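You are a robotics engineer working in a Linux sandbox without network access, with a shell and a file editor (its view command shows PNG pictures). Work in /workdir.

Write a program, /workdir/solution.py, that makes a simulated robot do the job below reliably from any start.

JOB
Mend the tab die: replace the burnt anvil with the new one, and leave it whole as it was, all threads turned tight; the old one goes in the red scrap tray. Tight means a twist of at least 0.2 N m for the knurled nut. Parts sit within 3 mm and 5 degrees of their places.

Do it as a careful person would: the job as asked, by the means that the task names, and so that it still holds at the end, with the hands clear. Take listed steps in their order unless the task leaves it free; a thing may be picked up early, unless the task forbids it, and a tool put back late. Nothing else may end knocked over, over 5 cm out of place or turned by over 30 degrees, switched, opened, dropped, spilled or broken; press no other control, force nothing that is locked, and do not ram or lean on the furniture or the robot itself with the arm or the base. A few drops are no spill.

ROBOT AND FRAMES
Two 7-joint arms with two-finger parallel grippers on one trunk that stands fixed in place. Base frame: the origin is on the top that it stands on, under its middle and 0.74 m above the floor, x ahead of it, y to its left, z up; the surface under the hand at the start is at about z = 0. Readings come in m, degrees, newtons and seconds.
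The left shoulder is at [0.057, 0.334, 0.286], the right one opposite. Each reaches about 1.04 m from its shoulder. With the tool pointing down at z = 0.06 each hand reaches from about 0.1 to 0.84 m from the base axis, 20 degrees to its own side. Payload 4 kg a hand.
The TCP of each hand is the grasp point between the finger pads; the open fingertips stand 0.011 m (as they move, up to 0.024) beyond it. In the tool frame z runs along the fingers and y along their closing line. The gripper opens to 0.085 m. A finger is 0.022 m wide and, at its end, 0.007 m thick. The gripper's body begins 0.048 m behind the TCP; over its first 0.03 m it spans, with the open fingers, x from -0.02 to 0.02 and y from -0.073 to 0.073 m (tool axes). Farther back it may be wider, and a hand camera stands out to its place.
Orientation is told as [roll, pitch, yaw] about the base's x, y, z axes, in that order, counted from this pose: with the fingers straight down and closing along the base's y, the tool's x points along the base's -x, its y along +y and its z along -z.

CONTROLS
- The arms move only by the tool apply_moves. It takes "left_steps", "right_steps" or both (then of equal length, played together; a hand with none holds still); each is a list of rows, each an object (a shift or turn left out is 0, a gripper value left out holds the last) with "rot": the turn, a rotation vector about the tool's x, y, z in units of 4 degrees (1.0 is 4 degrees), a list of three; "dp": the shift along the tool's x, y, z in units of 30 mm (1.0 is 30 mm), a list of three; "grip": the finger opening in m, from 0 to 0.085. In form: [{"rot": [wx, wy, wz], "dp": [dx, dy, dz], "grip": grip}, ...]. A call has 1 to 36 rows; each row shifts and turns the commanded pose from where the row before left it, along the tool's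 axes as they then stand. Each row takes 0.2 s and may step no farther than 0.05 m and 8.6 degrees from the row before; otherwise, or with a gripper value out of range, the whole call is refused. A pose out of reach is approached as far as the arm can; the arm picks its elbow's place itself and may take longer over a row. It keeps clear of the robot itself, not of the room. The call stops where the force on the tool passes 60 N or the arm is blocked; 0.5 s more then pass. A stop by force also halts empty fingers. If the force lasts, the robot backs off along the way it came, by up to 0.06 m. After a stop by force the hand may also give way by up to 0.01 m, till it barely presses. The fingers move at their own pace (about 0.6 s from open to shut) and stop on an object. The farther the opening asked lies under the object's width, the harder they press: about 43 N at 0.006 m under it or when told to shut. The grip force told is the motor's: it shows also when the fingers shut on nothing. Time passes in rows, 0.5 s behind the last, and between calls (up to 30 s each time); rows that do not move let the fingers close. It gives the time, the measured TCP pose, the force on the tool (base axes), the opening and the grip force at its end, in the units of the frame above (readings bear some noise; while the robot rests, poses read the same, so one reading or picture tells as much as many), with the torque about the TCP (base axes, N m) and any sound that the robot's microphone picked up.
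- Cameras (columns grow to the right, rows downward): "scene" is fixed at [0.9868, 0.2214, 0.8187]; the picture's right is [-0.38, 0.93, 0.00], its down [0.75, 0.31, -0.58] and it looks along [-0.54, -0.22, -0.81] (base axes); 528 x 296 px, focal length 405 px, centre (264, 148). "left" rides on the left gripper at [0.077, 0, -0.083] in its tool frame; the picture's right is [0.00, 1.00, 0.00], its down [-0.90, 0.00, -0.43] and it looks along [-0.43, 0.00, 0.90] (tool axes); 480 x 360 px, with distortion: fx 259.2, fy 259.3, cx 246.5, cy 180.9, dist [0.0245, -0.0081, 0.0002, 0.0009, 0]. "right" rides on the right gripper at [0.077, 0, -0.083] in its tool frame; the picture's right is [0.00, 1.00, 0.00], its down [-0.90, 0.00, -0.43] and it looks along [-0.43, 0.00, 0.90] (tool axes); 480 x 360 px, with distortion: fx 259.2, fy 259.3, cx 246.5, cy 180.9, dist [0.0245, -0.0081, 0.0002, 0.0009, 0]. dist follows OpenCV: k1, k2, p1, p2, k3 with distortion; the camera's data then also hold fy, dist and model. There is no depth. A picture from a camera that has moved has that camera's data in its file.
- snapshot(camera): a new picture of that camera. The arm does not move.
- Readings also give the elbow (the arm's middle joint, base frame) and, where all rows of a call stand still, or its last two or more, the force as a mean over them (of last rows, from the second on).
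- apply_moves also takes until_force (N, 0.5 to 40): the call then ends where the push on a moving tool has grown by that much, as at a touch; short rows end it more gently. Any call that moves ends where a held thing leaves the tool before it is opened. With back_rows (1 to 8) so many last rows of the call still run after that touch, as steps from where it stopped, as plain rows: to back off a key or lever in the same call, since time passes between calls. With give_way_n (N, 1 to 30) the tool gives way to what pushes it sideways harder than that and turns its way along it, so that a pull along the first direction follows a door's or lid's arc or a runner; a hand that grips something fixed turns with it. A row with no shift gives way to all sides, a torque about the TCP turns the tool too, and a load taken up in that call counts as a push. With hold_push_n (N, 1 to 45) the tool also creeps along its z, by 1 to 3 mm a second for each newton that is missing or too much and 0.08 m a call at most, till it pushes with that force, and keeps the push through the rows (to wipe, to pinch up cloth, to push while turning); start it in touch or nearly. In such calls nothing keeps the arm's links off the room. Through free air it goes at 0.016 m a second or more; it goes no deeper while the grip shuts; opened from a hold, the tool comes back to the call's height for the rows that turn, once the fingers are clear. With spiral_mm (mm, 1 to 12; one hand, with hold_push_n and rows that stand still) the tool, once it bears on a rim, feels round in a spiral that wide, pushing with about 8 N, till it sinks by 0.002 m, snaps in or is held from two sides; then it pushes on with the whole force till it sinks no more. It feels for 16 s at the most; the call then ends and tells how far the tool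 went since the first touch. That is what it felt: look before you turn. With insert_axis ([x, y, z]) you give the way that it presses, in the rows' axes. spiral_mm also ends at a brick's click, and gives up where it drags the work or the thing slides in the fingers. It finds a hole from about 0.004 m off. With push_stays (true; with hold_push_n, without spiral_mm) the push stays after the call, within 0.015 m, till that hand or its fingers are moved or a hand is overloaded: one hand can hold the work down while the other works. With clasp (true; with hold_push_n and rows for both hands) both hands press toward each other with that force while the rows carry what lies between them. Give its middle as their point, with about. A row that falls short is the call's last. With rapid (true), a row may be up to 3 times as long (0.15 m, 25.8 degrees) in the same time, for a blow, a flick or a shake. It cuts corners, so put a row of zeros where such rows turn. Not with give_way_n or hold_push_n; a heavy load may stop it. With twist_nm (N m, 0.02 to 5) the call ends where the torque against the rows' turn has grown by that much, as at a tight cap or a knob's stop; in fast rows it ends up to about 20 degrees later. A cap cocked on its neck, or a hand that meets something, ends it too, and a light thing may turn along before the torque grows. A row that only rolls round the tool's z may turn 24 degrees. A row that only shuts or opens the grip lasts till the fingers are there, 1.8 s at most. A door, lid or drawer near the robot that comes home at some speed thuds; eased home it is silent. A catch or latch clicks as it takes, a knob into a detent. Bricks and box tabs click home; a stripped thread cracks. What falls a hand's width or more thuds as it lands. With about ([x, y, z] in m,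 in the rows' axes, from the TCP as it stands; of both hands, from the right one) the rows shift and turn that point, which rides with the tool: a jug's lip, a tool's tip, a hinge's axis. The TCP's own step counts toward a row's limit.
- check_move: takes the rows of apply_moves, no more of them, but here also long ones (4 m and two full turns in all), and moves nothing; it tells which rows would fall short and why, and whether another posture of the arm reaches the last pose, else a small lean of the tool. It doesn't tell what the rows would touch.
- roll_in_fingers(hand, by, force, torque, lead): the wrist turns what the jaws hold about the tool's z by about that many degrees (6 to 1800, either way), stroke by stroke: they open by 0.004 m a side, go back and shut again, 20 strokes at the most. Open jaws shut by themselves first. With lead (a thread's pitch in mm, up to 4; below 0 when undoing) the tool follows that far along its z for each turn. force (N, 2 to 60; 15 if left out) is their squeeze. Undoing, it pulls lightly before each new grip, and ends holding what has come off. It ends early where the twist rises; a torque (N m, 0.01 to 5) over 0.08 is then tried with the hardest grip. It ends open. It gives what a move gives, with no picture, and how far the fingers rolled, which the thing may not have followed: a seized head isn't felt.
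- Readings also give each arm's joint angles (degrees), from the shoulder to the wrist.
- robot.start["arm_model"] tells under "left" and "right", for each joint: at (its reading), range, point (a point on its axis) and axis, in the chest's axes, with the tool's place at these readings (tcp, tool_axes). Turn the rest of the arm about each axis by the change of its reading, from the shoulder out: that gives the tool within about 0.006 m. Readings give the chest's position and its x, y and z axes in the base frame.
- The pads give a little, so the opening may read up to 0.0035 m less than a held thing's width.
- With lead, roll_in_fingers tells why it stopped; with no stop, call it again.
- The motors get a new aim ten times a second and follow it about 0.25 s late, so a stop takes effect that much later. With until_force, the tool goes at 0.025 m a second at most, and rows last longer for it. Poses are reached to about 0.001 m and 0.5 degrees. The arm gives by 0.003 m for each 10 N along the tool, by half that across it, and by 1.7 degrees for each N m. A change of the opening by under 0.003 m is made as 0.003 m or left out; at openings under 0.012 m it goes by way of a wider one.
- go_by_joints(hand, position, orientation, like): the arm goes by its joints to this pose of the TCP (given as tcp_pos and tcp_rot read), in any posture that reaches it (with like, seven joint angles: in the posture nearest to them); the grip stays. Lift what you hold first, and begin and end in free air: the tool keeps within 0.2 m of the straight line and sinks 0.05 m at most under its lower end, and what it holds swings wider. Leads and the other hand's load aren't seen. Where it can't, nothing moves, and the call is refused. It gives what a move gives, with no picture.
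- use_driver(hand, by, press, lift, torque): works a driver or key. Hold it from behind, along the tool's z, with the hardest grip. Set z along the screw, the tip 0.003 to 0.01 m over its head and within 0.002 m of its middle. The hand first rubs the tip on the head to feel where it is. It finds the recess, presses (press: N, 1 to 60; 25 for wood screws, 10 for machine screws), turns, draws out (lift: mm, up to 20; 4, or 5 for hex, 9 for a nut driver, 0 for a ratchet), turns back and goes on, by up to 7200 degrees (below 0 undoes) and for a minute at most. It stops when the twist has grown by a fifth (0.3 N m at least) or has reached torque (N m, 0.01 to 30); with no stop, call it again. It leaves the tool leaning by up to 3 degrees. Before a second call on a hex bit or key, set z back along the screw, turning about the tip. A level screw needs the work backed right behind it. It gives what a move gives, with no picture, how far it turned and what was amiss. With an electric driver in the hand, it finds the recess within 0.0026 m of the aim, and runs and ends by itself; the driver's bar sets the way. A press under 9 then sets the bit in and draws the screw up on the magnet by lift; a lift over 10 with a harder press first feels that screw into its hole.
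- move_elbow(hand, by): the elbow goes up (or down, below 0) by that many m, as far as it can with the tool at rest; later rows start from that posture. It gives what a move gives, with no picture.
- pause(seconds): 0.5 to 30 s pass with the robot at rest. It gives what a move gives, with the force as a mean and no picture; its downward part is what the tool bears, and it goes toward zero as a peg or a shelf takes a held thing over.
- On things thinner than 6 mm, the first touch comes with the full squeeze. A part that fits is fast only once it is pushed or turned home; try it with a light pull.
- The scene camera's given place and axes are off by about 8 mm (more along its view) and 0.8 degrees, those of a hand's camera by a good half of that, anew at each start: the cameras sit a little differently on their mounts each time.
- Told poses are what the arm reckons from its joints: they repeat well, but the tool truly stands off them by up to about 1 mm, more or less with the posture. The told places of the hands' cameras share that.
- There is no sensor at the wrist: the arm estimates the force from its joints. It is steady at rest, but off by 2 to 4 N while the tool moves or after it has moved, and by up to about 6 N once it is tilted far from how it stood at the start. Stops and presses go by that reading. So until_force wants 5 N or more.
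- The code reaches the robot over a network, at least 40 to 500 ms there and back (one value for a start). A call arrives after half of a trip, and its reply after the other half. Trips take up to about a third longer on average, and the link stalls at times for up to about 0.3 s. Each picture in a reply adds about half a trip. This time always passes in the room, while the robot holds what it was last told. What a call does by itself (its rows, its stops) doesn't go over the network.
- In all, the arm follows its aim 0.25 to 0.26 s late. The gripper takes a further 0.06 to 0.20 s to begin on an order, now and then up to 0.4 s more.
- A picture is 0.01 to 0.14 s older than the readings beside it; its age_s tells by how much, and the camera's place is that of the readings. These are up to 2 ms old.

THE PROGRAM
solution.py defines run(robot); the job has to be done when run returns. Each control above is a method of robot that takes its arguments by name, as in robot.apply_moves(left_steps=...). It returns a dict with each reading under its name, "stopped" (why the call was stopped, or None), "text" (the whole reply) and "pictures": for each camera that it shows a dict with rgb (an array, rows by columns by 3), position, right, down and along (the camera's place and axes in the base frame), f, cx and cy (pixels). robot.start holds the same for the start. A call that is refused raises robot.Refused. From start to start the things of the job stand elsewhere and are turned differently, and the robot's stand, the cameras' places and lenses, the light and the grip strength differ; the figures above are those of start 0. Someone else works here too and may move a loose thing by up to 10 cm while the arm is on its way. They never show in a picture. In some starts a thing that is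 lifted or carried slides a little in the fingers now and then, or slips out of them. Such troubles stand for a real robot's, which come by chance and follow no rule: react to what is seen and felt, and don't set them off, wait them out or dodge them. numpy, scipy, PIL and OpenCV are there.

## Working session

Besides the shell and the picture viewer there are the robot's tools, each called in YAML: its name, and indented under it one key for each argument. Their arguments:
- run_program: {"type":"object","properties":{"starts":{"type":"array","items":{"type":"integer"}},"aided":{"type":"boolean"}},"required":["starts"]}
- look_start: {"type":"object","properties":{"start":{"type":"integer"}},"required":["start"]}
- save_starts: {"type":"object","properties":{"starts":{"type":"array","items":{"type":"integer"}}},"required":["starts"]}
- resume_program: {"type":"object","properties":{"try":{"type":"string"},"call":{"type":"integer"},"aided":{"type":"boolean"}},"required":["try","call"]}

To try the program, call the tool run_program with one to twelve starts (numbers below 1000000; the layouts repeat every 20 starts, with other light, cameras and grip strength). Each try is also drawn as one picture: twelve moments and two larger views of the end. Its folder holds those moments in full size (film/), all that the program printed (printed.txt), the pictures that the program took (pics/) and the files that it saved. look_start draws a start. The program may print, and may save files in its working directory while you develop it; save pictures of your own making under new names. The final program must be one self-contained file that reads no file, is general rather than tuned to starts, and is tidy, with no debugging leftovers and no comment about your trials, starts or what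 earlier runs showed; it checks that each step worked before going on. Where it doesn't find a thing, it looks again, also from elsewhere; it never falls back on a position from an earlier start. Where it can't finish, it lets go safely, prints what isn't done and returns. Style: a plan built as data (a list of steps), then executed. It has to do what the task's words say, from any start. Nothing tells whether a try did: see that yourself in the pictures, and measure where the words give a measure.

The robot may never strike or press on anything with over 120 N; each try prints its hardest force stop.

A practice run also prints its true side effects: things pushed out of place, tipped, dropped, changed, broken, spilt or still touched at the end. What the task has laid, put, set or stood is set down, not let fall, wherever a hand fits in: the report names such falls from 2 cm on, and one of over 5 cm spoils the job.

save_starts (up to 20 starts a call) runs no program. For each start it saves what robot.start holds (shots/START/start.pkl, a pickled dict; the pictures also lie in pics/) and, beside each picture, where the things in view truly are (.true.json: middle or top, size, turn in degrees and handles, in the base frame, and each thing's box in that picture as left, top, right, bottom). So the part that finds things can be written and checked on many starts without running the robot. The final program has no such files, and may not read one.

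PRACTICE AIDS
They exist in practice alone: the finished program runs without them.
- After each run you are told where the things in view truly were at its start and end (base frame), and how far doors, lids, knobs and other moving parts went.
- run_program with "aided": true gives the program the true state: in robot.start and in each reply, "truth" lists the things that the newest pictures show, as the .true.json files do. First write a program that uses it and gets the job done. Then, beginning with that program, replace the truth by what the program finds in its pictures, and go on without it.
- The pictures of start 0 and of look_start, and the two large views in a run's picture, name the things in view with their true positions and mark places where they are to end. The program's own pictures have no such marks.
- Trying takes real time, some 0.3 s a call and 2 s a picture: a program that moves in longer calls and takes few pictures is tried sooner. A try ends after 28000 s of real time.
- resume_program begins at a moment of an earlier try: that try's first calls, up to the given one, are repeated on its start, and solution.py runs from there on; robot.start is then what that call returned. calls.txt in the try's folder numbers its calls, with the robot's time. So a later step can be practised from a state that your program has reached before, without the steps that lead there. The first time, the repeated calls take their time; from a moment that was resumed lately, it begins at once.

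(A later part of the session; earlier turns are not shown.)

```bash
cd /workdir && cat src/40_arm.py src/50_bench.py src/55_grasps.py
```

```text
# ---------------------------------------------------------------------------
# The arm
# ---------------------------------------------------------------------------

WIDE = 0.085
UPPER_ARM, FOREARM, WRIST_TO_TCP = 0.421, 0.314, 0.310


def hand_pose(xyz, yaw, lean=(0, 0, 0)):
    """A tool that points down at this yaw and is then leant by a rotation vector."""
    return pose(xyz, lean) @ spin(z=yaw) @ DOWN


def lifted(where, height):
    return shift(z=height) @ where


def yaw_and_lean(tool):
    _, _, z, w = Rotation.from_matrix((tool @ DOWN)[:3, :3]).as_quat()
    yaw = math.degrees(2 * math.atan2(z, w))
    return yaw, turn_of(tool @ DOWN @ spin(z=-yaw))


class Arm:
    """Moves one hand; each move is planned from the pose that was last read."""

    def __init__(self, robot, side):
        self.robot, self.side = robot, side
        self.sign = 1 if side == "left" else -1
        self.shoulder = np.add(robot.start["chest position"], robot.start["arm_model"][side]["point"][1])
        self.heard = ""
        self.read(robot.start)

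    def read(self, reply):
        turn = Rotation.from_euler("xyz", reply[f"{self.side}_tcp_rot"], degrees=True)
        self.tool = pose(reply[f"{self.side}_tcp_pos"], turn.as_rotvec(degrees=True)) @ DOWN
        self.gap = reply[f"{self.side}_finger_gap"]
        self.last_joint = reply[f"{self.side}_joint angles"][6]
        self.stop = reply["stopped"] or ""
        self.heard += " ".join(line for line in reply["text"].splitlines() if "heard" in line)

    def bearing(self, xyz):
        """The direction from the shoulder to a place."""
        return math.degrees(math.atan2(xyz[1] - self.shoulder[1], xyz[0] - self.shoulder[0]))

    def winding(self, tool):
        """How far the wrist is turned from its middle, where the camera is on the far side."""
        return wrap(yaw_and_lean(tool)[0] - self.bearing(place_of(tool)) - 180)

    def pointing(self, xyz, winding=0.0, lean=0.0):
        """The tool at a place, with the wrist so wound, and pointing outward by `lean`."""
        bearing = self.bearing(xyz)
        return hand_pose(xyz, bearing + 180 + winding, transform(spin(z=bearing), [0, -lean, 0]))

    def reaches(self, tool):
        """A quick test of a pose against the arm's length and the wrist's range."""
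        to_wrist = place_of(tool) - WRIST_TO_TCP * tool[:3, 2] - self.shoulder
        span = norm(to_wrist)
        if not 0.27 < span < 0.715 or not -160 < self.sign * self.winding(tool) < 140:
            return False
        along = to_wrist / span
        foot = (span ** 2 + UPPER_ARM ** 2 - FOREARM ** 2) / (2 * span)
        elbow = foot * along + math.sqrt(UPPER_ARM ** 2 - foot ** 2) * unit(UP - along[2] * along)
        bend = math.degrees(math.acos(np.clip(unit(to_wrist - elbow) @ tool[:3, 2], -1, 1)))
        return 12 < bend < 110

    def path(self, targets, step, turn):
        """Poses from the tool's own through the targets, with a short rest at each.

        The wrist turns the way that does not lead past its end.
        """
        poses = [self.tool]
        yaw, lean = yaw_and_lean(self.tool)
        by_joint = self.bearing(place_of(self.tool)) + 180 - self.sign * self.last_joint
        yaw = by_joint + wrap(yaw - by_joint)
        for target in targets:
            start, end = place_of(poses[-1]), place_of(target)
            new_yaw, new_lean = yaw_and_lean(target)
            change = wrap(new_yaw - yaw)
            if abs(change) > 15:
                change = self.bearing(end) + 180 + self.winding(target) - yaw
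            angle = abs(change) + norm(new_lean - lean)
            count = max(1, math.ceil(norm(end - start) / step), math.ceil(angle / turn))
            for share in np.r_[1:count + 1, count, count] / count:
                poses.append(hand_pose(start + share * (end - start), yaw + share * change,
                                       lean + share * (new_lean - lean)))
            yaw, lean = yaw + change, new_lean
        return poses

    def rows(self, targets, step, turn):
        poses = self.path(targets, step, turn)
        changes = [inverse(a) @ b for a, b in zip(poses, poses[1:])]
        return [{"dp": (place_of(c) / 0.03).tolist(), "rot": (turn_of(c) / 4).tolist()} for c in changes]

    def can_follow(self, targets):
        """Ask the robot whether it could go through the targets."""
        rows = [row for row in self.rows(targets, 0.15, 30) if norm(row["dp"] + row["rot"]) > 1e-6]
        try:
            return "fall short" not in self.robot.check_move(**{f"{self.side}_steps": rows[:36]})["text"]
        except self.robot.Refused:
            return False

    def play(self, rows, **options):
        self.heard = ""
        for first in range(0, len(rows), 36):
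            self.read(self.robot.apply_moves(**{f"{self.side}_steps": rows[first:first + 36]}, **options))
            if self.stop:
                break

    def move(self, *targets, step=0.04, grip=None, **options):
        """Go through the targets; True if the hand has arrived."""
        rows = self.rows(targets, step, 8.0)
        if grip is not None:
            rows[0]["grip"] = float(grip)
        self.play(rows, **options)
        distance, angle = apart(self.tool, targets[-1])
        if not self.stop and distance < 1.2 * MM and angle < 0.8:
            self.tool = targets[-1]
        return not self.stop and distance < 6 * MM and angle < 3

    def grip(self, gap):
        tool = self.tool
        self.play([{"grip": float(gap)}])
        if not self.stop and apart(tool, self.tool)[0] < 1.2 * MM:
            self.tool = tool

    def feel_round(self):
        """Push lightly and feel round in a small spiral, until what is held sinks into its hole."""
        self.play([{"dp": [0, 0, 0]}] * 3, hold_push_n=10, spiral_mm=4)

    def press(self, force):
        self.play([{"dp": [0, 0, 0]}] * 12, hold_push_n=force)

    def roll(self, angle, **options):
        self.read(self.robot.roll_in_fingers(hand=self.side, by=angle, **options))

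    def settle(self, reach, height, yaw):
        """Lift the hand and bring it in front of its own shoulder, with the elbow up and the arm untwisted."""
        self.move(lifted(self.tool, height - self.tool[2, 3]))
        place = [self.shoulder[0] + reach, self.shoulder[1] - 0.054 * self.sign, height]
        try:
            self.read(self.robot.go_by_joints(hand=self.side, position=place, orientation=[0, 0, yaw * self.sign],
                                              like=[10, 15, 0, 70, 0, 100, 170 - yaw]))
        except self.robot.Refused:
            print(f"The {self.side} hand stays where it is, lifted.")


# ---------------------------------------------------------------------------
# The bench: what is known to be where, and where there is room
# ---------------------------------------------------------------------------

class Bench:
    """The poses of the things at rest, and a map of the table top that was seen bare."""

    CELL, CELLS = 2 * MM, 600

    def __init__(self, middle):
        self.places, self.doubtful = {}, set()
        self.corner = middle[:2] - self.CELL * self.CELLS / 2
        columns, rows = np.meshgrid(np.arange(self.CELLS), np.arange(self.CELLS))
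        self.ground = np.c_[self.corner + self.CELL * np.c_[columns.ravel(), rows.ravel()], 0 * rows.ravel()]
        self.bare = np.zeros((self.CELLS, self.CELLS), np.uint8)

    def others(self, *parts):
        return [(part, where) for part, where in self.places.items() if part not in parts]

    def cells(self, points):
        return np.clip(np.round((points[:, :2] - self.corner) / self.CELL), 0, self.CELLS - 1).astype(np.int32)

    def lookup(self, grid, points):
        columns, rows = self.cells(points).T
        return grid[rows, columns]

    def note(self, view):
        """Mark what the view shows of the bare table; small blue patches are pictures or mirrors."""
        _, labels, stats, _ = cv2.connectedComponentsWithStats(view.colours["table"].astype(np.uint8))
        areas = np.r_[0, stats[1:, 4]]
        table = (areas > max(0.25 * areas.max(), 5000))[labels].astype(np.uint8)
        pixels = view.project(self.ground).reshape(self.CELLS, self.CELLS, 2).astype(np.float32)
        self.bare |= cv2.remap(table, pixels, None, cv2.INTER_NEAREST)

    def put(self, part, where):
        """Record a thing; from now on its shape stands for it on the map."""
        self.places[part] = where
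        self.doubtful.discard(part)
        self.bare |= self.footprints([(part, where)])

    def suppose(self, part, where):
        """Record where a thing should be, until it has been looked at closely."""
        self.places[part] = where
        self.doubtful.add(part)

    def forget(self, place):
        """Something has changed here: the table counts as taken until it is seen bare again."""
        cv2.circle(self.bare, self.cells(place[None])[0].tolist(), int(0.05 / self.CELL), 0, -1)
        self.bare |= self.footprints(self.others())

    def footprints(self, things):
        mask = np.zeros_like(self.bare)
        for part, where in things:
            for solid in part.shape.solids:
                cv2.fillConvexPoly(mask, cv2.convexHull(self.cells(transform(where, solid))), 1)
        return cv2.dilate(mask, disc(4))

    def hills(self):
        """Heights that stand for whatever may be where the table was never seen bare."""
        unknown = cv2.morphologyEx(1 - self.bare, cv2.MORPH_OPEN, disc(1))
        heights = np.minimum(cv2.distanceTransform(unknown, cv2.DIST_L2, 3) * self.CELL * 2.5, 0.28)
        return cv2.dilate(heights, disc(2))

    def relief(self, *without):
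        """Heights over the table, with some room to spare round everything."""
        heights = np.zeros(self.bare.shape, np.float32)
        for part, where in self.others(*without):
            for solid in part.shape.solids:
                corners, top = transform(where, solid), np.zeros_like(heights)
                cv2.fillConvexPoly(top, cv2.convexHull(self.cells(corners)), corners[:, 2].max())
                heights = np.maximum(heights, top)
        return np.maximum(cv2.dilate(heights, disc(2)), self.hills())

    def headroom(self, relief, points):
        return (points[:, 2] - self.lookup(relief, points)).min()

    def open_from_above(self, points, margin):
        """Whether the points can come straight down to where they are, past all known things."""
        for part, where in self.others():
            corners = transform(where, part.shape.corners)
            near = points[((points > corners.min(0) - [0.01, 0.01, 1]) & (points < corners.max(0) + 0.01)).all(1)]
            if len(near) and part.shape.hides(transform(inverse(where), near), 1000 * where[2, :3], margin).any():
                return False
        return True

    def buries(self, part, where):
        """Whether a part at this pose would be sunk in the table or in the die's base."""
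        points = transform(inverse(self.places[BASE]), transform(where, part.shape.skin()))
        low, high = BASE.shape.boxes[0].T
        return points[:, 2].min() < -2 * MM or ((points > low + 2 * MM) & (points < high - 2 * MM)).all(1).any()

    def open_places(self, footprint, near, without):
        """Places for a footprint (points round its middle) on the bare table, the best first."""
        room = cv2.distanceTransform((self.relief(without) <= 0).astype(np.uint8), cv2.DIST_L2, 3) * self.CELL
        ranked = []
        for offset in itertools.product(np.arange(-0.3, 0.31, 0.015), repeat=2):
            xy = near[:2] + offset
            least = self.lookup(room, footprint[:, :2] + xy).min()
            if least > 0.012:
                ranked.append((norm(offset) - 4 * min(least, 0.035), xy))
        return [xy for _, xy in sorted(ranked, key=lambda item: item[0])]


# ---------------------------------------------------------------------------
# Ways to hold a part
# ---------------------------------------------------------------------------

PITCHES = (0, 18, -18, 30, -30, 36, -36, 54, -54, 60, -60)


@dataclasses.dataclass
class Grasp:
    tool: np.ndarray        # the tool's pose in the part's frame
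    width: float
    slack: float = 0.016    # by how much the open fingers stand wider

    @property
    def opening(self):
        return self.width + self.slack


def handles(part):
    """The grasps with which a part goes into the die and out of it."""
    turns = range(0, 360, 15) if part is NUT else (180, 0)
    return [Grasp(part.handle(turn), part.width * MM) for turn in turns]


def free_grasps(part, where):
    """Grasps of a part whichever way it lies, as (merit, grasp), in groups that turn the tool alike.

    The fingers close level, along one of the part's axes, on two patches that face each other.
    """
    skin, middle = transform(where, part.shape.skin(1.5 * MM)), transform(where, part.shape.middle)
    skin = skin[::1 + len(skin) // 3000]
    for axis, side, pitch in itertools.product(where[:3, :3].T, (1, -1), PITCHES):
        if abs(axis[2]) > 0.85:
            continue
        frame = hand_pose(middle, math.degrees(math.atan2(-side * axis[0], side * axis[1]))) @ spin(y=pitch)
        points, group = transform(inverse(frame), skin), []
        for across, depth in itertools.product(np.arange(-24, 25, 3) * MM, np.arange(-15, 13, 1.5) * MM):
            held = points[(np.abs(points[:, 0] - across) < 10 * MM) & (points[:, 2] < depth - MM)]
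            if len(held) < 8:
                continue
            low, high = held[:, 1].min(), held[:, 1].max()
            patches = held[held[:, 1] < low + MM], held[held[:, 1] > high - MM]
            contact = [patch.mean(0)[[0, 2]] for patch in patches]
            if not 0.007 < high - low < 0.066 or norm(contact[0] - contact[1]) > 0.45 * (high - low):
                continue
            bite = min(min(np.ptp(patch[:, [0, 2]], axis=0).min() for patch in patches), 0.008)
            merit = bite / 0.008 - abs(pitch) / 200 - norm(np.mean(contact, 0)) / 0.05 - abs(across) / 0.1
            tool = frame @ shift(across, (low + high) / 2, depth - tip_length(high - low))
            if min(depth - z for _, z in contact) > 2.5 * MM:
                group.append((merit, Grasp(inverse(where) @ tool, high - low)))
        yield sorted(group, key=lambda item: -item[0])


def stance_for(part, grasp):
    """The index of the best stance in which a part so held can be put on the table, or None."""
    fingers = transform(grasp.tool, np.vstack([finger_shape(round(gap / MM)).corners
                                               for gap in (grasp.width, grasp.opening)]))
    for index, stance in enumerate(STANCES):
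        up = stance[2, :3]
        if -grasp.tool[:3, 2] @ up > 0.45 and (fingers @ up).min() > (part.shape.corners @ up).min() + 1.5 * MM:
            return index
    return None
```

```bash
cd /workdir && sed -n 1,300p src/60_job.py
```

```text
# ---------------------------------------------------------------------------
# Moving about over the bench, and looking
# ---------------------------------------------------------------------------

class Worker:
    def __init__(self, robot):
        self.robot = robot
        self.arm = self.bench = self.die = self.mount = self.table_tint = None
        self.held = self.grasp = None
        self.views, self.seats, self.out_of_reach = [], {}, []

    def held_pose(self, tool=None):
        return (self.arm.tool if tool is None else tool) @ inverse(self.grasp.tool)

    def load(self, gap=None):
        """Points on the hand and on what it holds, in the tool's frame."""
        points = hand_points(self.arm.gap if gap is None else gap)
        if self.held is None:
            return points
        return np.vstack([points, transform(inverse(self.grasp.tool), self.held.shape.skin())])

    def check_hold(self):
        if self.held and ("left the tool" in self.arm.stop or self.arm.gap < self.grasp.width - 4.5 * MM):
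            part, where, self.held = self.held, self.held_pose(), None
            below = self.seats[part][2, 3] if norm((where - self.seats[part])[:2, 3]) < 0.02 else 0
            self.bench.suppose(part, resting(part, where, transform(where, part.shape.middle), below))
            raise Trouble(f"the {part.name} slipped out of the fingers")

    def move(self, *targets, **options):
        arrived = self.arm.move(*targets, **options)
        self.check_hold()
        return arrived

    def rise(self, height):
        return self.move(lifted(self.arm.tool, height), step=0.008)

    def hover(self, target, gap=None, margin=0.02):
        """Go over everything to the target, or as near above it as leaves the margin.

        A held part is taken round tall things, so that it is never higher than need be.
        """
        arm, relief = self.arm, self.bench.relief()
        points = np.vstack([self.load(), self.load(gap)])

        def needed(tool):
            return tool[2, 3] - self.bench.headroom(relief, transform(tool, points))

        def level(way):
            return max(map(needed, arm.path(way, 0.008, 5))) + max(margin, 0.012)

        def cost(way):
            return level(way) + 0.1 * sum(norm((b - a)[:2, 3]) for a, b in zip([arm.tool] + way, way))

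        end = lifted(target, max(0, needed(target) + margin - target[2, 3]))
        detours = [shift(*0.1 * side) @ tool for tool in (arm.tool, end) for side in circle(12) if self.held]
        way = min([[end]] + [[tool, end] for tool in detours if self.can_reach(tool)], key=cost)
        height = level(way)
        route = [lifted(tool, max(0, height - tool[2, 3])) for tool in [arm.tool] + way
                 if tool[2, 3] < height - MM or any(tool is detour for detour in detours)] + [end]
        if not self.move(*route, step=0.025 if self.held else 0.04, grip=gap):
            self.out_of_reach.append(target)
            raise Trouble(f"the hand did not get there ({arm.stop or 'out of reach'})")

    def feel_down(self, target, beyond, force):
        """Go straight down to the target and on by `beyond`, until a touch. Gives the height left over it."""
        self.move(lifted(target, self.arm.tool[2, 3] - target[2, 3]), step=0.01)
        self.move(lifted(target, -beyond), step=0.002, until_force=force)
        return self.arm.tool[2, 3] - target[2, 3]

    def can_reach(self, tool):
        return (self.arm.reaches(tool) and self.arm.reaches(lifted(tool, 0.04))
                and not any(same_pose(BASE, tool, other, 0.03, 8) for other in self.out_of_reach))

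    def fits(self, tool, gap, hills, margin=0.003):
        """Whether the open hand can come straight down to this pose."""
        points = transform(tool, hand_points(gap))
        return (self.can_reach(tool) and points[:, 2].min() > MM and self.bench.headroom(hills, points) > 0
                and self.bench.open_from_above(points, margin))

    def look(self):
        picture = self.robot.snapshot(camera=self.arm.side)["pictures"][self.arm.side]
        view = View(picture, self.arm.gap, self.mount, self.table_tint)
        if apart(view.tool, self.arm.tool)[0] < 3 * MM:
            self.arm.tool = view.tool
        if self.mount is not None:
            self.bench.note(view)
        self.views = self.views[-7:] + [view]
        return view

    def viewpoint(self, xyz, winding, offset):
        """The tool at an offset from a place that it points at; it leans if the place is far or near."""
        for lean, unwind in itertools.product((0, 10, -10, 20, 30, 40), (1, 0.7)):
            tool = self.arm.pointing(xyz, winding * unwind, lean) @ shift(*offset)
            if self.can_reach(tool):
                return tool
        raise Trouble("a place is out of the hand camera's reach")

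    def look_at(self, xyz, winding=0.0, distance=0.12):
        self.hover(self.viewpoint(xyz, winding, (0.1 * distance - 0.012, 0, -distance)), None if self.held else WIDE)
        return self.look()

    def in_view(self, view, *without):
        """The things that can hide or be mistaken for others in a view."""
        held = [(self.held, self.held_pose(view.tool))] if self.held and self.held not in without else []
        return self.bench.others(*without) + held


# ---------------------------------------------------------------------------
# Finding things
# ---------------------------------------------------------------------------

SURVEY = [(0, (0.05, 0.0, -0.26)), (-110, (0.03, -0.07, -0.22)), (-55, (0.0, 0.05, -0.17)),
          (0, (0.01, -0.07, -0.19)), (55, (0.0, -0.05, -0.17)), (110, (0.03, 0.07, -0.22))]


class Finder(Worker):
    def survey(self):
        """Find the die, bring the nearer hand over it, and measure it from all sides."""
        pictures = self.robot.start["pictures"] if self.arm is None else {}
        score, die = 0, None
        for camera in ("scene", "left", "right"):
            picture = pictures.get(camera) or self.robot.snapshot(camera=camera)["pictures"][camera]
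            score, die = max((score, die), spot_die(View(picture)), key=lambda found: found[0])
            if score > 0.55:
                break
        if self.arm is None:
            middle = place_of(die) if score > 0.35 else np.array([0.5, 0.01, 0.0])
            self.arm, spare = sorted((Arm(self.robot, side) for side in ("left", "right")),
                                     key=lambda arm: norm(arm.shoulder - middle))
            spare.settle(0.30, 0.49, 60)
            self.arm.settle(0.42, 0.44, 170)
        die = self.sweep_for_die(die if score > 0.35 else None)
        views = [self.look() for winding, offset in SURVEY if self.move(self.viewpoint(place_of(die), winding, offset))]
        if len(views) < 4:
            raise Trouble("the die cannot be seen from enough sides")
        self.die, mount, support = calibrate(views, die)
        if support < 0.5:
            raise Trouble("the pictures do not agree on where the die is")
        self.views, self.mount, self.table_tint = views, mount, views[0].table_tint
        self.bench = Bench(place_of(self.die))
        for view in views:
            self.bench.note(view)
        self.seats = dict(whole_die(self.die))
        for part, where in self.seats.items():
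            self.bench.put(part, where)
        self.assign_pockets(0)

    def sweep_for_die(self, rough):
        """The die's pose from the hand camera, high over its rough place or else over the whole bench."""
        places = [] if rough is None else [place_of(rough)]
        places += [self.arm.shoulder * [1, 1, 0] + transform(spin(z=-self.arm.sign * bearing), [0.48, 0, 0])
                   for bearing in (0, 30, -30)]
        for place in places:
            if self.move(self.viewpoint(place, 0, (0.04, 0, -0.30)), grip=WIDE):
                score, die = spot_die(self.look())
                if score > 0.45:
                    return die
        raise Trouble("the die is nowhere to be seen")

    def assign_pockets(self, burnt):
        self.seats[BURNT] = self.seats[NEW] = self.die @ shift(*np.multiply(POCKETS[burnt], MM))
        self.seats[SOUND] = self.die @ shift(*np.multiply(POCKETS[1 - burnt], MM))
        for part in (BURNT, SOUND):
            self.bench.put(part, self.seats[part])

    def tell_anvils_apart(self):
        """The burnt anvil is the one with the dark top."""
        top = np.array(list(itertools.product((-2, 0, 2), (-3, 0, 3), [27.5])))
        for winding in (0, 60, -60):
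            view = self.look_at(transform(self.die, [0, 0, 0.05]), winding, 0.1)
            pixels = [view.project(transform(self.die, (top + pocket) * MM)).round().astype(int) for pocket in POCKETS]
            light = [np.median(view.light[v, u]) for u, v in map(np.transpose, pixels)]
            if min(light) < 0.6 * max(light):
                return self.assign_pockets(int(np.argmin(light)))
        raise Trouble("neither anvil looks burnt")

    def find(self, part):
        """Measure where a part is now. If it is not where it was, look about for it."""
        tried = []
        for guess in self.leads(part):
            if len(tried) < 10 and not any(norm((guess - other)[:2]) < 0.02 for other in tried):
                tried.append(guess)
                where = self.inspect(part, guess)
                if where is not None:
                    self.bench.put(part, where)
                    return where
        raise Trouble(f"the {part.name} is nowhere to be seen")

    def leads(self, part):
        """Places worth a close look: the last known, then those seen in ever more pictures."""
        middle = place_of(self.die)
        last = self.bench.places.get(part)
        if last is not None:
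            yield transform(last, part.shape.middle)
        yield from self.glimpses(part, self.views if last is None else self.views[-3:])
        places = [middle if last is None else place_of(last) * [1, 1, 0], middle]
        places += [transform(self.die, 0.17 * side) for side in circle(6)]
        for place, winding in zip(places, itertools.cycle((0, 90, -90))):
            if 0.25 < norm((place - self.arm.shoulder)[:2]) < 0.8:
                yield from self.glimpses(part, [self.look_at(place, winding, 0.25)])

    def glimpses(self, part, views):
        found = [item for view in views for item in sightings(view, part, self.in_view(view, part))[:8]]
        middles = [transform(where, part.shape.middle) for score, where in sorted(found, key=lambda item: -item[0])
                   if score > 0.25]
        return [middle for middle in middles if norm(middle - place_of(self.die)) < 0.38
                and 0.2 < norm((middle - self.arm.shoulder)[:2]) < 0.95]

    def inspect(self, part, guess):
        """Look closely at a place; gives the part's pose if it is there, whichever way it lies."""
        last = self.bench.places.get(part)
        winding = 0 if last is None or part is NUT else self.arm.winding(last @ part.handle(180))
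        winding = winding if abs(winding) < 90 else wrap(winding + 180)
        distance = 0.16 if part is TRAY else 0.12
        views = [self.look_at(guess, winding, distance)]
        others = self.in_view(views[0], part)
        if last is not None and part not in self.bench.doubtful:
            score, where = judge(views, part, last, others, "xyZ")
            if score > 0.6 and same_pose(part, where, last, 2 * MM, 4):
                return where
        if part is not TRAY:
            views += [self.look_at(guess, 0.4 * winding + turn, distance) for turn in (-75, 75)]
            others = self.in_view(views[0], part)

        def best(starts, axes, reaches):
            starts = [item for item in starts if norm((transform(item[1], part.shape.middle) - guess)[:2]) < 0.05]
            found = [judge(views, part, where, others, axes, reaches) for _, where in distinct(starts, part, 14)]
            return max((item for item in found if not self.bench.buries(part, item[1])),
                       key=lambda item: item[0], default=(0, None))

        starts = [] if last is None else [(1, last)]
        starts += sorted((item for view in views for item in sightings(view, part, others)), key=lambda item: -item[0])
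        score, where = best(starts, "xyZ", (4, 2, 1.5))
        if part is not TRAY:
            starts = [(1, start) for start in (last, where) if start is not None]
            if score < 0.62:
                starts += tumbled(views, part, others, guess)
            free_score, free = best(starts, "xyzXYZ", (8, 4, 2, 1.5))
            if free_score > max(score + 0.05, 0.55) and not (score > 0.5 and same_pose(part, free, where, 2 * MM, 3)):
                return free
        return where if score > 0.5 else None

    def confirm(self, part):
        """Make sure from where the hand is that a part has not been moved; gives its pose as seen."""
        view, where = self.look(), self.bench.places[part]
        score, seen = judge([view], part, where, self.in_view(view, part), "xyZ", (3, 1.5))
        if score < 0.4 or not same_pose(part, seen, where, 3 * MM, 8):
            self.bench.suppose(part, where)
            raise Trouble(f"the {part.name} is no longer where it was")
        return seen

    def check_grasp(self):
        """Measure how far the held part has slid along the fingers."""
        view, found = self.look(), []
        for slide in np.arange(-3, 13, 3) * MM:
            score, where = judge([view], self.held, self.held_pose(view.tool @ shift(z=slide)),
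                                 self.bench.others(), "z", (3, 1.5), view.tool)
            found.append((score - 6 * apart(where, self.held_pose(view.tool))[0], where))
        score, where = max(found, key=lambda item: item[0])
        if score > 0.3:
            self.grasp = dataclasses.replace(self.grasp, tool=inverse(where) @ view.tool)
        return view

    def in_seat(self, part, distance=0.002, angle=4):
        return same_pose(part, self.bench.places[part], self.seats[part], distance, angle)

    def on_table(self, part):
        return transform(self.bench.places[part], part.shape.corners)[:, 2].min() < 0.003


# ---------------------------------------------------------------------------
# Taking things and setting them down
# ---------------------------------------------------------------------------

class Handler(Finder):
    def come_over(self, part, grasp):
        """Bring the open fingers round a part, after a last look at it from just above."""
        where = self.bench.places[part]
        tool = where @ grasp.tool
        top = transform(where, part.shape.corners)[:, 2].max()
        tips = transform(tool, hand_points(grasp.opening))[:, 2].min()
        self.hover(lifted(tool, top - tips + 0.008), grasp.opening, margin=0.004)
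        seen = self.confirm(part)
        if part is NUT:
            seen = shift(*(place_of(seen) - place_of(where))) @ where
        self.bench.suppose(part, seen)
        if self.feel_down(seen @ grasp.tool, 0, 10) > 2 * MM:
            self.bench.forget(place_of(seen))
            raise Trouble(f"the fingers met something beside the {part.name}")
        return seen

    def take(self, part, grasp):
        where = self.come_over(part, grasp)
        self.arm.grip(0)
        if abs(self.arm.gap - grasp.width) > 3.5 * MM:
            raise Trouble(f"the fingers did not shut on the {part.name}")
        self.lift(part, dataclasses.replace(grasp, tool=inverse(where) @ self.arm.tool))
```

```bash
cd /workdir && sed -n 300,570p src/60_job.py; cat src/70_plan.py
```

```text
    def lift(self, part, grasp):
        where = self.bench.places.pop(part)
        self.held, self.grasp = part, grasp
        if not self.rise(0.02):
            self.held = None
            self.bench.suppose(part, where)
            raise Trouble(f"the {part.name} does not come free")

    def release(self, where):
        part, self.held = self.held, None
        self.arm.grip(self.grasp.opening)
        self.bench.put(part, where)
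        self.rise(0.035)

    def seat_for(self, part, grasp, winding):
        """Of a part's equal seats in the die, the one at which the wrist is wound nearest to this."""
        seats = [self.seats[part] @ spin(z=turn) for turn in range(0, 360, part.repeat)]
        return min(seats, key=lambda seat: abs(self.arm.winding(seat @ grasp.tool) - winding))

    def best_handle(self, part):
        """A handle that the hand can take now and bring to the part's seat, or None."""
        where, hills = self.bench.places[part], self.bench.hills()
        standing = self.on_table(part) and tilt_of(where) < 2
        grasps = [grasp for grasp in handles(part)
                  if self.can_reach(self.seat_for(part, grasp, 0) @ grasp.tool) and self.can_reach(where @ grasp.tool)
                  and (self.in_seat(part, 0.008) or standing and self.fits(where @ grasp.tool, grasp.opening, hills))]
        return min(grasps, key=lambda grasp: abs(self.arm.winding(where @ grasp.tool)), default=None)

    def fetch(self, part):
        """Take a part that was just found by a handle, after shifting it or standing it up if that is needed."""
        for _ in range(6):
            grasp = self.best_handle(part)
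            if grasp is not None:
                return self.take(part, grasp)
            self.rearrange(part)
            self.find(part)
        raise Trouble(f"the {part.name} cannot be brought into a good position")

    def rearrange(self, part):
        """Take a part as it lies and put it on the open table, as nearly upright as the hand can."""
        where = self.bench.places[part]
        groups = [group for group in free_grasps(part, where) if group and self.can_reach(where @ group[0][1].tool)]
        for slack, margin in ((0.016, 0.003), (0.008, 0.0012)):
            choices = [choice for group in groups for choice in self.usable(part, group, slack, margin)]
            for _, grasp in sorted(choices, key=lambda item: -item[0])[:12]:
                for goal in itertools.islice(self.table_places(part, grasp), 3):
                    pick, down = where @ grasp.tool, goal @ grasp.tool
                    if self.arm.can_follow([lifted(pick, 0.05), pick, lifted(pick, 0.1), lifted(down, 0.1), down]):
                        self.take(part, grasp)
                        return self.set_down(goal)
        raise Trouble(f"the hand finds no way to the {part.name}")

    def usable(self, part, group, slack, margin):
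        """Of a group of grasps, the best that has room for each stance it leads to, as (merit, grasp)."""
        where, hills, best = self.bench.places[part], self.bench.hills(), {}
        for merit, grasp in group:
            grasp = dataclasses.replace(grasp, slack=slack)
            stance = stance_for(part, grasp)
            if stance not in (None, *best) and self.fits(where @ grasp.tool, grasp.opening, hills, margin):
                best[stance] = merit - 0.7 * math.ceil(stance / 2), grasp
        return best.values()

    def table_places(self, part, grasp):
        """Poses on the free table for a part so held, the handiest first: it is best turned as in the die."""
        stance, hills = stance_for(part, grasp), self.bench.hills()
        turns = {yaw: resting(part, self.die @ spin(z=yaw) @ STANCES[stance], (0, 0))
                 for yaw in range(0, 360, 45) if stance is not None}
        for yaw in sorted(turns, key=lambda yaw: abs(self.arm.winding(turns[yaw] @ grasp.tool))
                          + 60 * bool(yaw % part.repeat)):
            hand = transform(turns[yaw] @ grasp.tool, hand_points(grasp.opening))
            footprint = np.vstack([transform(turns[yaw], part.shape.skin(0.01)), hand[hand[:, 2] < 0.03][::10]])
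            goals = [shift(*xy) @ turns[yaw] for xy in self.bench.open_places(footprint, place_of(self.die), part)
                     if 0.33 < norm(xy - self.arm.shoulder[:2]) < 0.68]
            yield from itertools.islice((goal for goal in goals[:300] if self.can_be_righted(goal)
                                         and self.fits(goal @ grasp.tool, grasp.opening, hills)), 1)

    def can_be_righted(self, where):
        """Whether a part so posed is upright, or the hand can lean over its top to stand it up."""
        top = where[:3, 2]
        yaw, lean = math.degrees(math.atan2(top[1], top[0])), 36 * np.cross(UP, top)
        return top[2] > 0.9 or any(self.can_reach(hand_pose(place_of(where), yaw + turn, lean)) for turn in (0, 180))

    def park(self):
        goal = next(self.table_places(self.held, self.grasp), None)
        if goal is None:
            raise Trouble(f"there is no room for the {self.held.name}")
        self.set_down(goal)

    def set_down(self, goal):
        """Set the held part down at the goal, if the pictures show the bare table there."""
        outline = transform(goal, self.held.shape.skin()) * [1, 1, 0]
        ground = np.vstack([outline + 0.008 * side for side in circle(4)])

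        def ground_is_bare():
            view = self.check_grasp()
            bare = view.share("table", ground, view.cover(view.fingers + [(self.held, self.held_pose(view.tool))], 6))
            return bare is None or bare > 0.7

        self.hover(lifted(goal @ self.grasp.tool, 0.025))
        if ground_is_bare():
            left = self.feel_down(goal @ self.grasp.tool, 0.012, 8)
            if left < 2.5 * MM or left < 0.015 and ground_is_bare():
                return self.release(goal)
        self.bench.forget(place_of(goal))
        raise Trouble(f"the place for the {self.held.name} is no longer free")

    def lower_into_seat(self, part, winding=0, proud=0.0):
        """Lower the held part into its seat, or until it stands `proud` of it; gives the seat."""
        self.hover(self.seat_for(part, self.grasp, winding) @ self.grasp.tool)
        self.check_grasp()
        seat = self.seat_for(part, self.grasp, winding)
        left = self.feel_down(seat @ self.grasp.tool, 0.004, 10)
        if left > proud + 2 * MM or part is NUT:
            self.arm.feel_round()
            self.check_hold()
            self.check_grasp()
            if self.held_pose()[2, 3] - seat[2, 3] > proud + 2.5 * MM:
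                self.park()
                self.bench.suppose(part, self.bench.places[part])
                raise Trouble(f"the {part.name} does not go into its seat")
        return seat

    def check_seat(self, part):
        self.bench.suppose(part, self.seats[part])
        self.find(part)
        if not self.in_seat(part):
            raise Trouble(f"the {part.name} does not sit in its place")
        self.bench.put(part, self.seats[part])


# ---------------------------------------------------------------------------
# The steps of the job. Each starts from whatever a failed attempt has left.
# ---------------------------------------------------------------------------

NUT_PITCH, NUT_STROKE, NUT_TORQUE = 1.0, 230, 0.45
NUT_TRAVEL, BAR_SNAP = 0.0065, 0.005


class Job(Handler):
    def take_off(self, part):
        """Lift a part off the die and stand it on the table."""
        if self.held is None:
            self.find(part)
            if self.on_table(part):
                return
            if part is NUT and self.in_seat(NUT, 0.012, 8):
                self.undo_nut()
            elif self.best_handle(part):
                self.take(part, self.best_handle(part))
            else:
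                return self.rearrange(part)
        self.park()

    def turn_nut(self, angle, end, **options):
        """Turn the nut, a stroke of the wrist at a time, until the robot tells of this end."""
        lowest = self.seats[NUT] @ NUT.handle(0)
        for _ in range(16):
            height = np.clip(self.arm.tool[2, 3] - lowest[2, 3], 0, NUT_TRAVEL + MM)
            self.move(self.arm.pointing(place_of(lowest) + height * UP, angle / 2))
            self.arm.roll(angle, lead=math.copysign(NUT_PITCH, angle), **options)
            if end in self.arm.stop:
                return
            if self.arm.gap < NUT.width * MM:
                raise Trouble("the nut is not between the fingers")
        raise Trouble("the nut turns without end")

    def undo_nut(self):
        where = self.bench.places[NUT]
        tool = self.arm.pointing(place_of(where @ NUT.handle(0)))
        self.come_over(NUT, Grasp(inverse(where) @ tool, NUT.width * MM))
        self.turn_nut(-NUT_STROKE, "come off", force=30)
        self.lift(NUT, handles(NUT)[0])

    def scrap(self, part):
        """Put a part down in the tray."""
        if self.held is None:
            if self.tray_is_filled():
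                self.bench.places.pop(part, None)
                return
            self.find(part)
            self.fetch(part)
        goal = self.tray_place(part)
        self.hover(lifted(goal @ self.grasp.tool, 0.035))
        self.confirm(TRAY)
        if self.feel_down(goal @ self.grasp.tool, 0.008, 8) > 0.014:
            raise Trouble(f"the {part.name} met something on its way down")
        self.confirm(TRAY)
        self.release(goal)
        if not self.tray_is_filled():
            raise Trouble(f"the {part.name} is not to be seen in the tray")

    def tray_place(self, part):
        """A place on the tray's floor that the hand reaches with as little lean as may be."""
        tray, hills = self.find(TRAY), self.bench.hills()
        inward = unit((self.arm.shoulder - place_of(tray)) * [1, 1, 0])
        for lean, nearer, winding in itertools.product(range(0, 50, 6), (0, 0.01, 0.02), (0, 35, -35, 70, -70)):
            xy = place_of(tray) + nearer * inward
            goal = resting(part, self.held_pose(self.arm.pointing(xy, winding, lean)), xy, 4 * MM)
            if self.fits(goal @ self.grasp.tool, self.grasp.opening, hills, 0.005):
                return goal
        raise Trouble("the tray is out of reach")

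    def tray_is_filled(self):
        """Whether something dark lies in the tray."""
        tray, view = self.find(TRAY), self.views[-1]
        inside = view.cover([(TRAY_INSIDE, tray)]) & ~view.cover(view.fingers, 4)
        return (inside & view.colours["dark"]).sum() > 0.12 * view.area([(BURNT, tray)])

    def refit(self, part):
        """Put a part into its seat in the die."""
        if self.held is None:
            self.find(part)
            if self.in_seat(part):
                return
            self.fetch(part)
        self.release(self.lower_into_seat(part))
        self.check_seat(part)

    def screw_on(self, part):
        """Start the nut on its stud and turn it tight; one left half on is first undone again."""
        if self.held is None:
            self.find(part)
            if self.in_seat(part, 0.012, 8):
                self.undo_nut()
            else:
                self.fetch(part)
        self.lower_into_seat(part, NUT_STROKE / 2, proud=NUT_TRAVEL)
        self.held = None
        self.bench.suppose(part, self.seats[part])
        self.turn_nut(NUT_STROKE, "torque asked", force=20, torque=NUT_TORQUE)
        self.rise(0.035)
        self.check_seat(part)

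    def snap_on(self, part):
        """Set the bar on the pillars and press it until it snaps."""
        if self.held is None:
            self.find(part)
            self.fetch(part)
        seat = self.lower_into_seat(part, proud=BAR_SNAP)
        self.move(lifted(seat @ self.grasp.tool, -0.016), step=0.002, until_force=40)
        if "snap" not in self.arm.heard:
            self.arm.press(45)
        self.release(seat)
        self.check_seat(part)

    def stand_clear(self):
        """Draw the hand well back, and see from there that the die is whole."""
        view = self.look_at(place_of(self.die), 0, 0.25)
        if fit([view], whole_die(self.die), "xy", (3, 1.5))[1] < 0.4:
            raise Trouble("the die does not look whole")

    def recover(self):
        """Get the hand into free air, with what it holds."""
        if self.bench is not None:
            if self.held is None:
                self.arm.grip(min(self.arm.gap + 0.012, WIDE))
            self.rise(0.03)

    def let_go(self):
        """Put down what the hand still holds, on a free place or else just where it is."""
        if self.held is not None:
            try:
                self.park()
            except (Trouble, self.robot.Refused):
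                if self.held is not None:
                    self.arm.move(lifted(self.arm.tool, -self.arm.tool[2, 3]), step=0.004, until_force=8)
                    self.release(self.held_pose())
        if self.bench is not None:
            self.rise(0.1)


PLAN = [
    ("find the die", Job.survey),
    ("find the new anvil", Job.find, NEW),
    ("find the scrap tray", Job.find, TRAY),
    ("take off the stop bar", Job.take_off, BAR),
    ("take off the upper shoe", Job.take_off, SHOE),
    ("undo the knurled nut", Job.take_off, NUT),
    ("take off the keeper plate", Job.take_off, KEEPER),
    ("tell the burnt anvil from the sound one", Job.tell_anvils_apart),
    ("put the burnt anvil in the scrap tray", Job.scrap, BURNT),
    ("set the new anvil in its pocket", Job.refit, NEW),
    ("see that the sound anvil is still in its pocket", Job.refit, SOUND),
    ("put back the keeper plate", Job.refit, KEEPER),
    ("turn the knurled nut tight", Job.screw_on, NUT),
    ("put back the upper shoe", Job.refit, SHOE),
    ("press the stop bar home", Job.snap_on, BAR),
    ("see that the burnt anvil is still in the tray", Job.scrap, BURNT),
    ("take the hand clear", Job.stand_clear),
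]
ATTEMPTS = 7


def attempt(job, title, action, *arguments):
    """Carry out one step, again after any trouble; True once it has worked."""
    for count in range(ATTEMPTS):
        try:
            if count:
                job.recover()
            action(job, *arguments)
            return True
        except (Trouble, job.robot.Refused) as trouble:
            print(f"{title}: {trouble}")
    return False


def run(robot):
    job = Job(robot)
    for index, step in enumerate(PLAN):
        if not attempt(job, *step):
            attempt(job, "let go", Job.let_go)
            print("Not done: " + "; ".join(title for title, *_ in PLAN[index:]) + ".")
            return
    print("The die is mended.")
```

```bash
cd /workdir && cat dev/hooks.py dev/drops.py; cat dev/lib.py dev/pics.py dev/st.sh dev/around.sh dev/track.py dev/t3.py dev/t8.py
```

```text
# ---- development hooks (not part of the final program) ----
import pickle as _pk, time as _tm, traceback as _tb, builtins as _bi
_out = open('out.txt', 'w'); _LOG = []; _J = {}
np.set_printoptions(suppress=True, precision=1, linewidth=200)
def _p(*a):
    _out.write(' '.join(map(str, a)) + '\n'); _out.flush()
def print(*a):
    _bi.print(str(a[0])[:110]); _p('PRINT', *a)
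_NAMES = {'upper shoe': 'upper die shoe', 'sound anvil': 'anvil'}
def _terr(part, where):
    for t in _J.get('truth') or []:
        if t['name'] == _NAMES.get(part.name, part.name) and 'centre' in t:
            c = transform(where, (part.shape.corners.min(0) + part.shape.corners.max(0)) / 2)
            return f"err {(c - t['centre']) * 1000} yaw {wrap(2 * (yaw_of(where) - t['yaw'])) / 2:.1f} tilt {tilt_of(where):.1f}/{t['tilt']}"
    return ''
class _Robot:
    def __init__(s, r): s.r = r; s.start = r.start; s.Refused = r.Refused; s.n = 0
    def __getattr__(s, name):
        def call(**kw):
            r = getattr(s.r, name)(**kw); s.n += 1
            job = _J.get('job'); side = job.arm.side if job and job.arm else 'left'
            if name == 'snapshot':
                _J['truth'] = r.get('truth')
                _LOG.append(dict(tag=_J.get('tag'), pic=list(r['pictures'].values())[0], truth=r.get('truth'), gap=job.arm.gap if job.arm else None,
                                 held=job.held and (job.held.name, job.grasp.tool, job.grasp.width), places={p.name: w for p, w in job.bench.places.items()} if job.bench else {}, mount=job.mount, tint=job.table_tint))
                _p(f'  #{s.n} picture {len(_LOG) - 1}')
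            elif name == 'check_move': _p(f'  #{s.n} check', r['text'][:150])
            else:
                opts = {k: v for k, v in kw.items() if 'steps' not in k and k != 'hand'}
                ex = [l for l in r['text'].split('\n') if any(w in l for w in ('heard', 'reach', 'rolled', 'spiral', 'sank', 'felt', 'touch'))]
                _p(f'  #{s.n} {name[:5]}', opts or '', np.array(r[side + '_tcp_pos']) * 1000, np.array(r[side + '_tcp_rot']), 'F', np.array(r[side + '_wrist_force']), 'gap', r[side + '_finger_gap'], (r['stopped'] or '')[:90], *ex, *([r['text'][:700].replace('\n', ' | ')] if 'spiral_mm' in kw else []))
            return r
        return call
_judge = judge
def judge(views, part, where, others, axes, *a, **k):
    s, w = _judge(views, part, where, others, axes, *a, **k)
    if axes != 'z' and (s > 0.5 or len(views) == 1): _p(f'    judge {part.name} {axes} n={len(views)} {s:.2f} moved {apart(w, where)[0] * 1000:.1f} {apart(w, where)[1]:.1f}', _terr(part, w))
    return s, w
_cg = Job.check_grasp
def _check_grasp(self):
    g = self.grasp; v = _cg(self); d = inverse(self.grasp.tool) @ g.tool
    _p('    GRASP', self.held.name, 'slide', place_of(d) * 1000, turn_of(d), _terr(self.held, v.tool @ inverse(self.grasp.tool)))
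    return v
Job.check_grasp = _check_grasp
_fd = Job.feel_down
def _feel(self, *a):
    r = _fd(self, *a); _p(f'    FEEL left {r * 1000:.1f}'); return r
Job.feel_down = _feel
_att = attempt
def attempt(job, title, *a):
    _J['job'] = job; _J['tag'] = title; _p('STEP', title, f'cpu {_tm.process_time():.0f}')
    return _att(job, title, *a)
_run = run
def run(robot):
    try: _run(_Robot(robot))
    except Exception as e: _p(_tb.format_exc()); _bi.print('CRASH', repr(e)[:150])
    finally:
        job = _J['job']; _pk.dump(_LOG, open('log.pkl', 'wb'))
        if job.bench: cv2.imwrite('relief.png', np.clip(np.sqrt(job.bench.relief()) * 480, 0, 255).astype(np.uint8)[::-1])

# ---- practice drops (not part of the final program) ----
_hover = Job.hover
_DROPS = {}
def _drop_hover(self, target, *a, **k):
    if not _DROPS:
        rng = _DROPS['rng'] = np.random.default_rng(int(abs(self.robot.start['pictures']['scene']['position'][0]) * 1e6) + SEED)
        for i in rng.choice(len(DROP_STEPS), DROP_COUNT, replace=False): _DROPS[DROP_STEPS[i]] = rng.choice(DROP_MODES)
        _p('DROPS', {k: str(v) for k, v in _DROPS.items() if k != 'rng'})
    mode = _DROPS.pop(_J['tag'], None) if self.held else None
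    if mode is None: return _hover(self, target, *a, **k)
    rng = _DROPS['rng']
    if mode == 'die':
        t = self.arm.tool.copy(); t[:3, 3] = transform(self.die, [rng.uniform(-0.09, 0.09), rng.uniform(-0.06, 0.07), 0.03])
        _hover(self, t)
    else:
        goal = next(self.table_places(self.held, self.grasp)); base = lifted(goal @ self.grasp.tool, 0.2); _hover(self, base)
        relief = self.bench.relief()
        for _ in range(200):
            axis = base[:3, 0] * rng.choice([-1, 1]) if self.held in (BAR, SHOE) else transform(spin(z=rng.uniform(0, 360)), [1, 0, 0])
            yaw, _l = yaw_and_lean(base); t = hand_pose(place_of(base), yaw, axis * rng.uniform(55, 105 - _ / 5))
            low = lifted(t, 0.02 - self.bench.headroom(relief, transform(t, self.load(WIDE))))
            if self.arm.reaches(low) and self.arm.can_follow([t, low]): self.move(t, low); break
    _p('DROP', mode, self.held.name, place_of(self.arm.tool) * 1000, round(tilt_of(self.arm.tool @ DOWN)))
    self.arm.grip(min(WIDE, self.grasp.width + 0.024)); self.arm.stop = 'left the tool'; self.check_hold()
Job.hover = _drop_hover
import glob, pickle, json, sys, time
for f in sorted(glob.glob('/workdir/src/*.py')): exec(compile(open(f).read(), f, 'exec'))
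np.set_printoptions(suppress=True, linewidth=200, precision=2)
def logs(pat): 
    for r in sorted(glob.glob(f'/workdir/runs/{pat}/log.pkl'), key=lambda r: int(r.split('start')[1].split('/')[0])):
        log = pickle.load(open(r, 'rb'))
        for e in log:
            if 'tcp' in e: e['tool'] = np.eye(4); e['tool'][:3, 3], e['tool'][:3, :3] = e['tcp']
        yield r.split('/')[-2], log
def things(log):
    T = {}
    for e in log:
        for t in e['truth'] or []: T.setdefault(t['name'], t)
    return T
def true_die(T):
    nut = T['knurled nut']; return pose(nut['centre'], (0, 0, nut['yaw'] + 180)) @ shift(0, -0.033, -0.055)
def save(ims, cols, out='/workdir/v/a.png'):
    ims = list(ims)
    while len(ims) % cols: ims.append(ims[0] * 0)
    cv2.imwrite(out, np.vstack([np.hstack(ims[i:i + cols]) for i in range(0, len(ims), cols)]))
exec(open('/workdir/dev/lib.py').read())
# pics.py cols scale run:i,i  -> whole pictures with believed things outlined
P = {p.name: p for p in (BASE, POSTS, BAR, SHOE, NUT, KEEPER, NEW, BURNT, SOUND, TRAY)}
cols, sc = int(sys.argv[1]), float(sys.argv[2]); ims = []
for a in sys.argv[3:]:
    run, idx = a.split(':'); log = next(logs(run))[1]
    for i in map(int, idx.split(',')):
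        e = log[i]; v = View(e['pic'], e['gap'], e['mount'], e['tint']); im = e['pic']['rgb'][..., ::-1].copy()
        th = [(P[n], w) for n, w in e['places'].items() if P[n] not in (BASE, POSTS)]
        if e['held']: th.append((P[e['held'][0]], v.tool @ inverse(e['held'][1])))
        for p, w in th:
            for o in v.outlines(p, w): cv2.polylines(im, [cv2.convexHull(np.clip(o, -3000, 3000).astype(np.int32))], True, (0, 255, 0), 1)
        im = cv2.resize(im[::-1, ::-1].copy(), None, fx=sc, fy=sc, interpolation=cv2.INTER_AREA)
        cv2.putText(im, f"{run[4:]} {i % len(log)}", (5, 15), 0, 0.5, (0, 255, 255), 1); ims.append(im)
save(ims, cols)
#!/bin/bash
# st.sh RUN 'step text' nlines [alljudges]
f=/workdir/runs/$1/out.txt
if [ -z "$4" ]; then sed -n "/STEP $2/,\$p" $f | grep -v 'xzY' ; else sed -n "/STEP $2/,\$p" $f; fi | head -$3 | sed -e 's/stopped in row [0-9]* (left hand): the force on the tool changed.*/TOUCH/' -e 's/  */ /g' | cut -c1-190
#!/bin/bash
# around.sh RUN 'text' before after [nth]
f=/workdir/runs/$1/out.txt; n=$(grep -n -- "$2" $f | sed -n "${5:-1}p" | cut -d: -f1)
sed -n "$((n-$3)),$((n+$4))p" $f | awk '/judge/{s=$0; sub(/.* n=[0-9] /,"",s); s+=0; if(!j||s>b){b=s;l=$0}; j++; next} {if(j)print l" ("j")"; j=0; print} END{if(j)print l" ("j")"}' | sed -e 's/stopped in row [0-9]* (left hand): the force on the tool changed.*/TOUCH/' -e 's/left hand out of reach, approached as far as the arm can/OOR/' -e 's/  */ /g' -e 's/apply //' -e 's/gap 0/0/' | cut -c1-${W:-180}
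exec(open('/workdir/dev/lib.py').read())
for run, log in logs(sys.argv[1]):
    last = None
    for i, e in enumerate(log):
        t = next((t for t in e['truth'] or [] if t['name'] == sys.argv[2]), None)
        if t is None: continue
        s = f"{np.array(t['centre'])*1000} yaw {t['yaw']} tilt {t['tilt']}"
        if s != last: print(i, e['tag'][:22], s, 'HELD' if e['held'] else '')
        last = s
exec(open('/workdir/dev/lib.py').read())
P = {p.name: p for p in (BASE, POSTS, BAR, SHOE, NUT, KEEPER, NEW, BURNT, SOUND, TRAY)}
N = {'upper shoe': 'upper die shoe'}
def case(run, idx, part):
    log = next(logs(run))[1]; E = [log[i] for i in idx]
    views = [View(e['pic'], e['gap'], e['mount'], e['tint']) for e in E]
    others = [(P[n], w) for n, w in E[0]['places'].items() if n != part.name] + [(POSTS, E[0]['places']['die base'])]
    t = next(t for t in E[0]['truth'] if t['name'] == N.get(part.name, part.name))
    t0 = time.time(); found = tumbled(views, part, others, np.array(t['centre']) + [0.015, -0.012, 0.02]); t1 = time.time()
    mid = (part.shape.corners.min(0) + part.shape.corners.max(0)) / 2
    print(run, part.name, 'true tilt', t['tilt'], f'time {t1 - t0:.1f}')
    out = []
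    for sc, w in distinct(found, part, 16):
        s, w2 = judge(views, part, w, others, 'xyzXYZ', (8, 4, 2, 1.5))
        out.append((s, sc, tilt_of(w), tilt_of(w2), (transform(w2, mid) - t['centre']) * 1000))
    for o in sorted(out, key=lambda o: -o[0])[:5]: print('   %.2f from %.2f tilt %.0f -> %.0f' % o[:4], o[4])
    print('   fit time', round(time.time() - t1, 1))
if __name__ == '__main__':
    case('017_start3', (33, 34, 35), BURNT)
    case('017_start1', (43, 44, 45), NEW)
    case('017_start6', (36, 37, 38), NEW)
    case('017_start6', (42, 43, 44), NEW)
    case('017_start6', (1, 3, 5), BAR)
    case('017_start6', (27, 28, 30), NUT)
# re-judge logged views of a part at its believed pose, with the current models
exec(open('/workdir/dev/lib.py').read())
P = {p.name: p for p in (BASE, POSTS, BAR, SHOE, NUT, KEEPER, NEW, SOUND, BURNT, TRAY)}
N = {'upper shoe': 'upper die shoe'}
part = P[sys.argv[2]]; rows = []
for run, log in logs(sys.argv[1]):
    for i, e in enumerate(log[:-1]):
        t = next((t for t in e['truth'] or [] if t['name'] == N.get(part.name, part.name)), None)
        if not t or e['mount'] is None or t['tilt'] > 3: continue
        v = View(e['pic'], e['gap'], e['mount'], e['tint'])
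        mid = (part.shape.corners.min(0) + part.shape.corners.max(0)) / 2
        w = pose(t['centre'], (0, 0, t['yaw'] + 180)) @ shift(*-mid)
        if norm((place_of(v.tool) - place_of(w))[:2]) > 0.03 or v.tool[2, 3] - w[2, 3] > 0.16: continue
        others = [(P[n], x) for n, x in e['places'].items() if n != part.name]
        if part is NUT and 'upper shoe' in e['places'] and e['places']['upper shoe'][2, 3] > 0.03: continue
        s, f = judge([v], part, w, others, 'xyZ')
        rows.append((s, *(place_of(f) - place_of(w))[:2] * 1000, bool(e['held'])))
        if s < 0.6: print(run, i, e['tag'], round(s, 2), bool(e['held']))
r = np.array(rows)
for h in (0, 1):
    q = r[r[:, 3] == h]; print(h, len(q), 'score', np.percentile(q[:, 0], [0, 10, 50]), 'err', q[:, 1:3].mean(0), q[:, 1:3].std(0))
```

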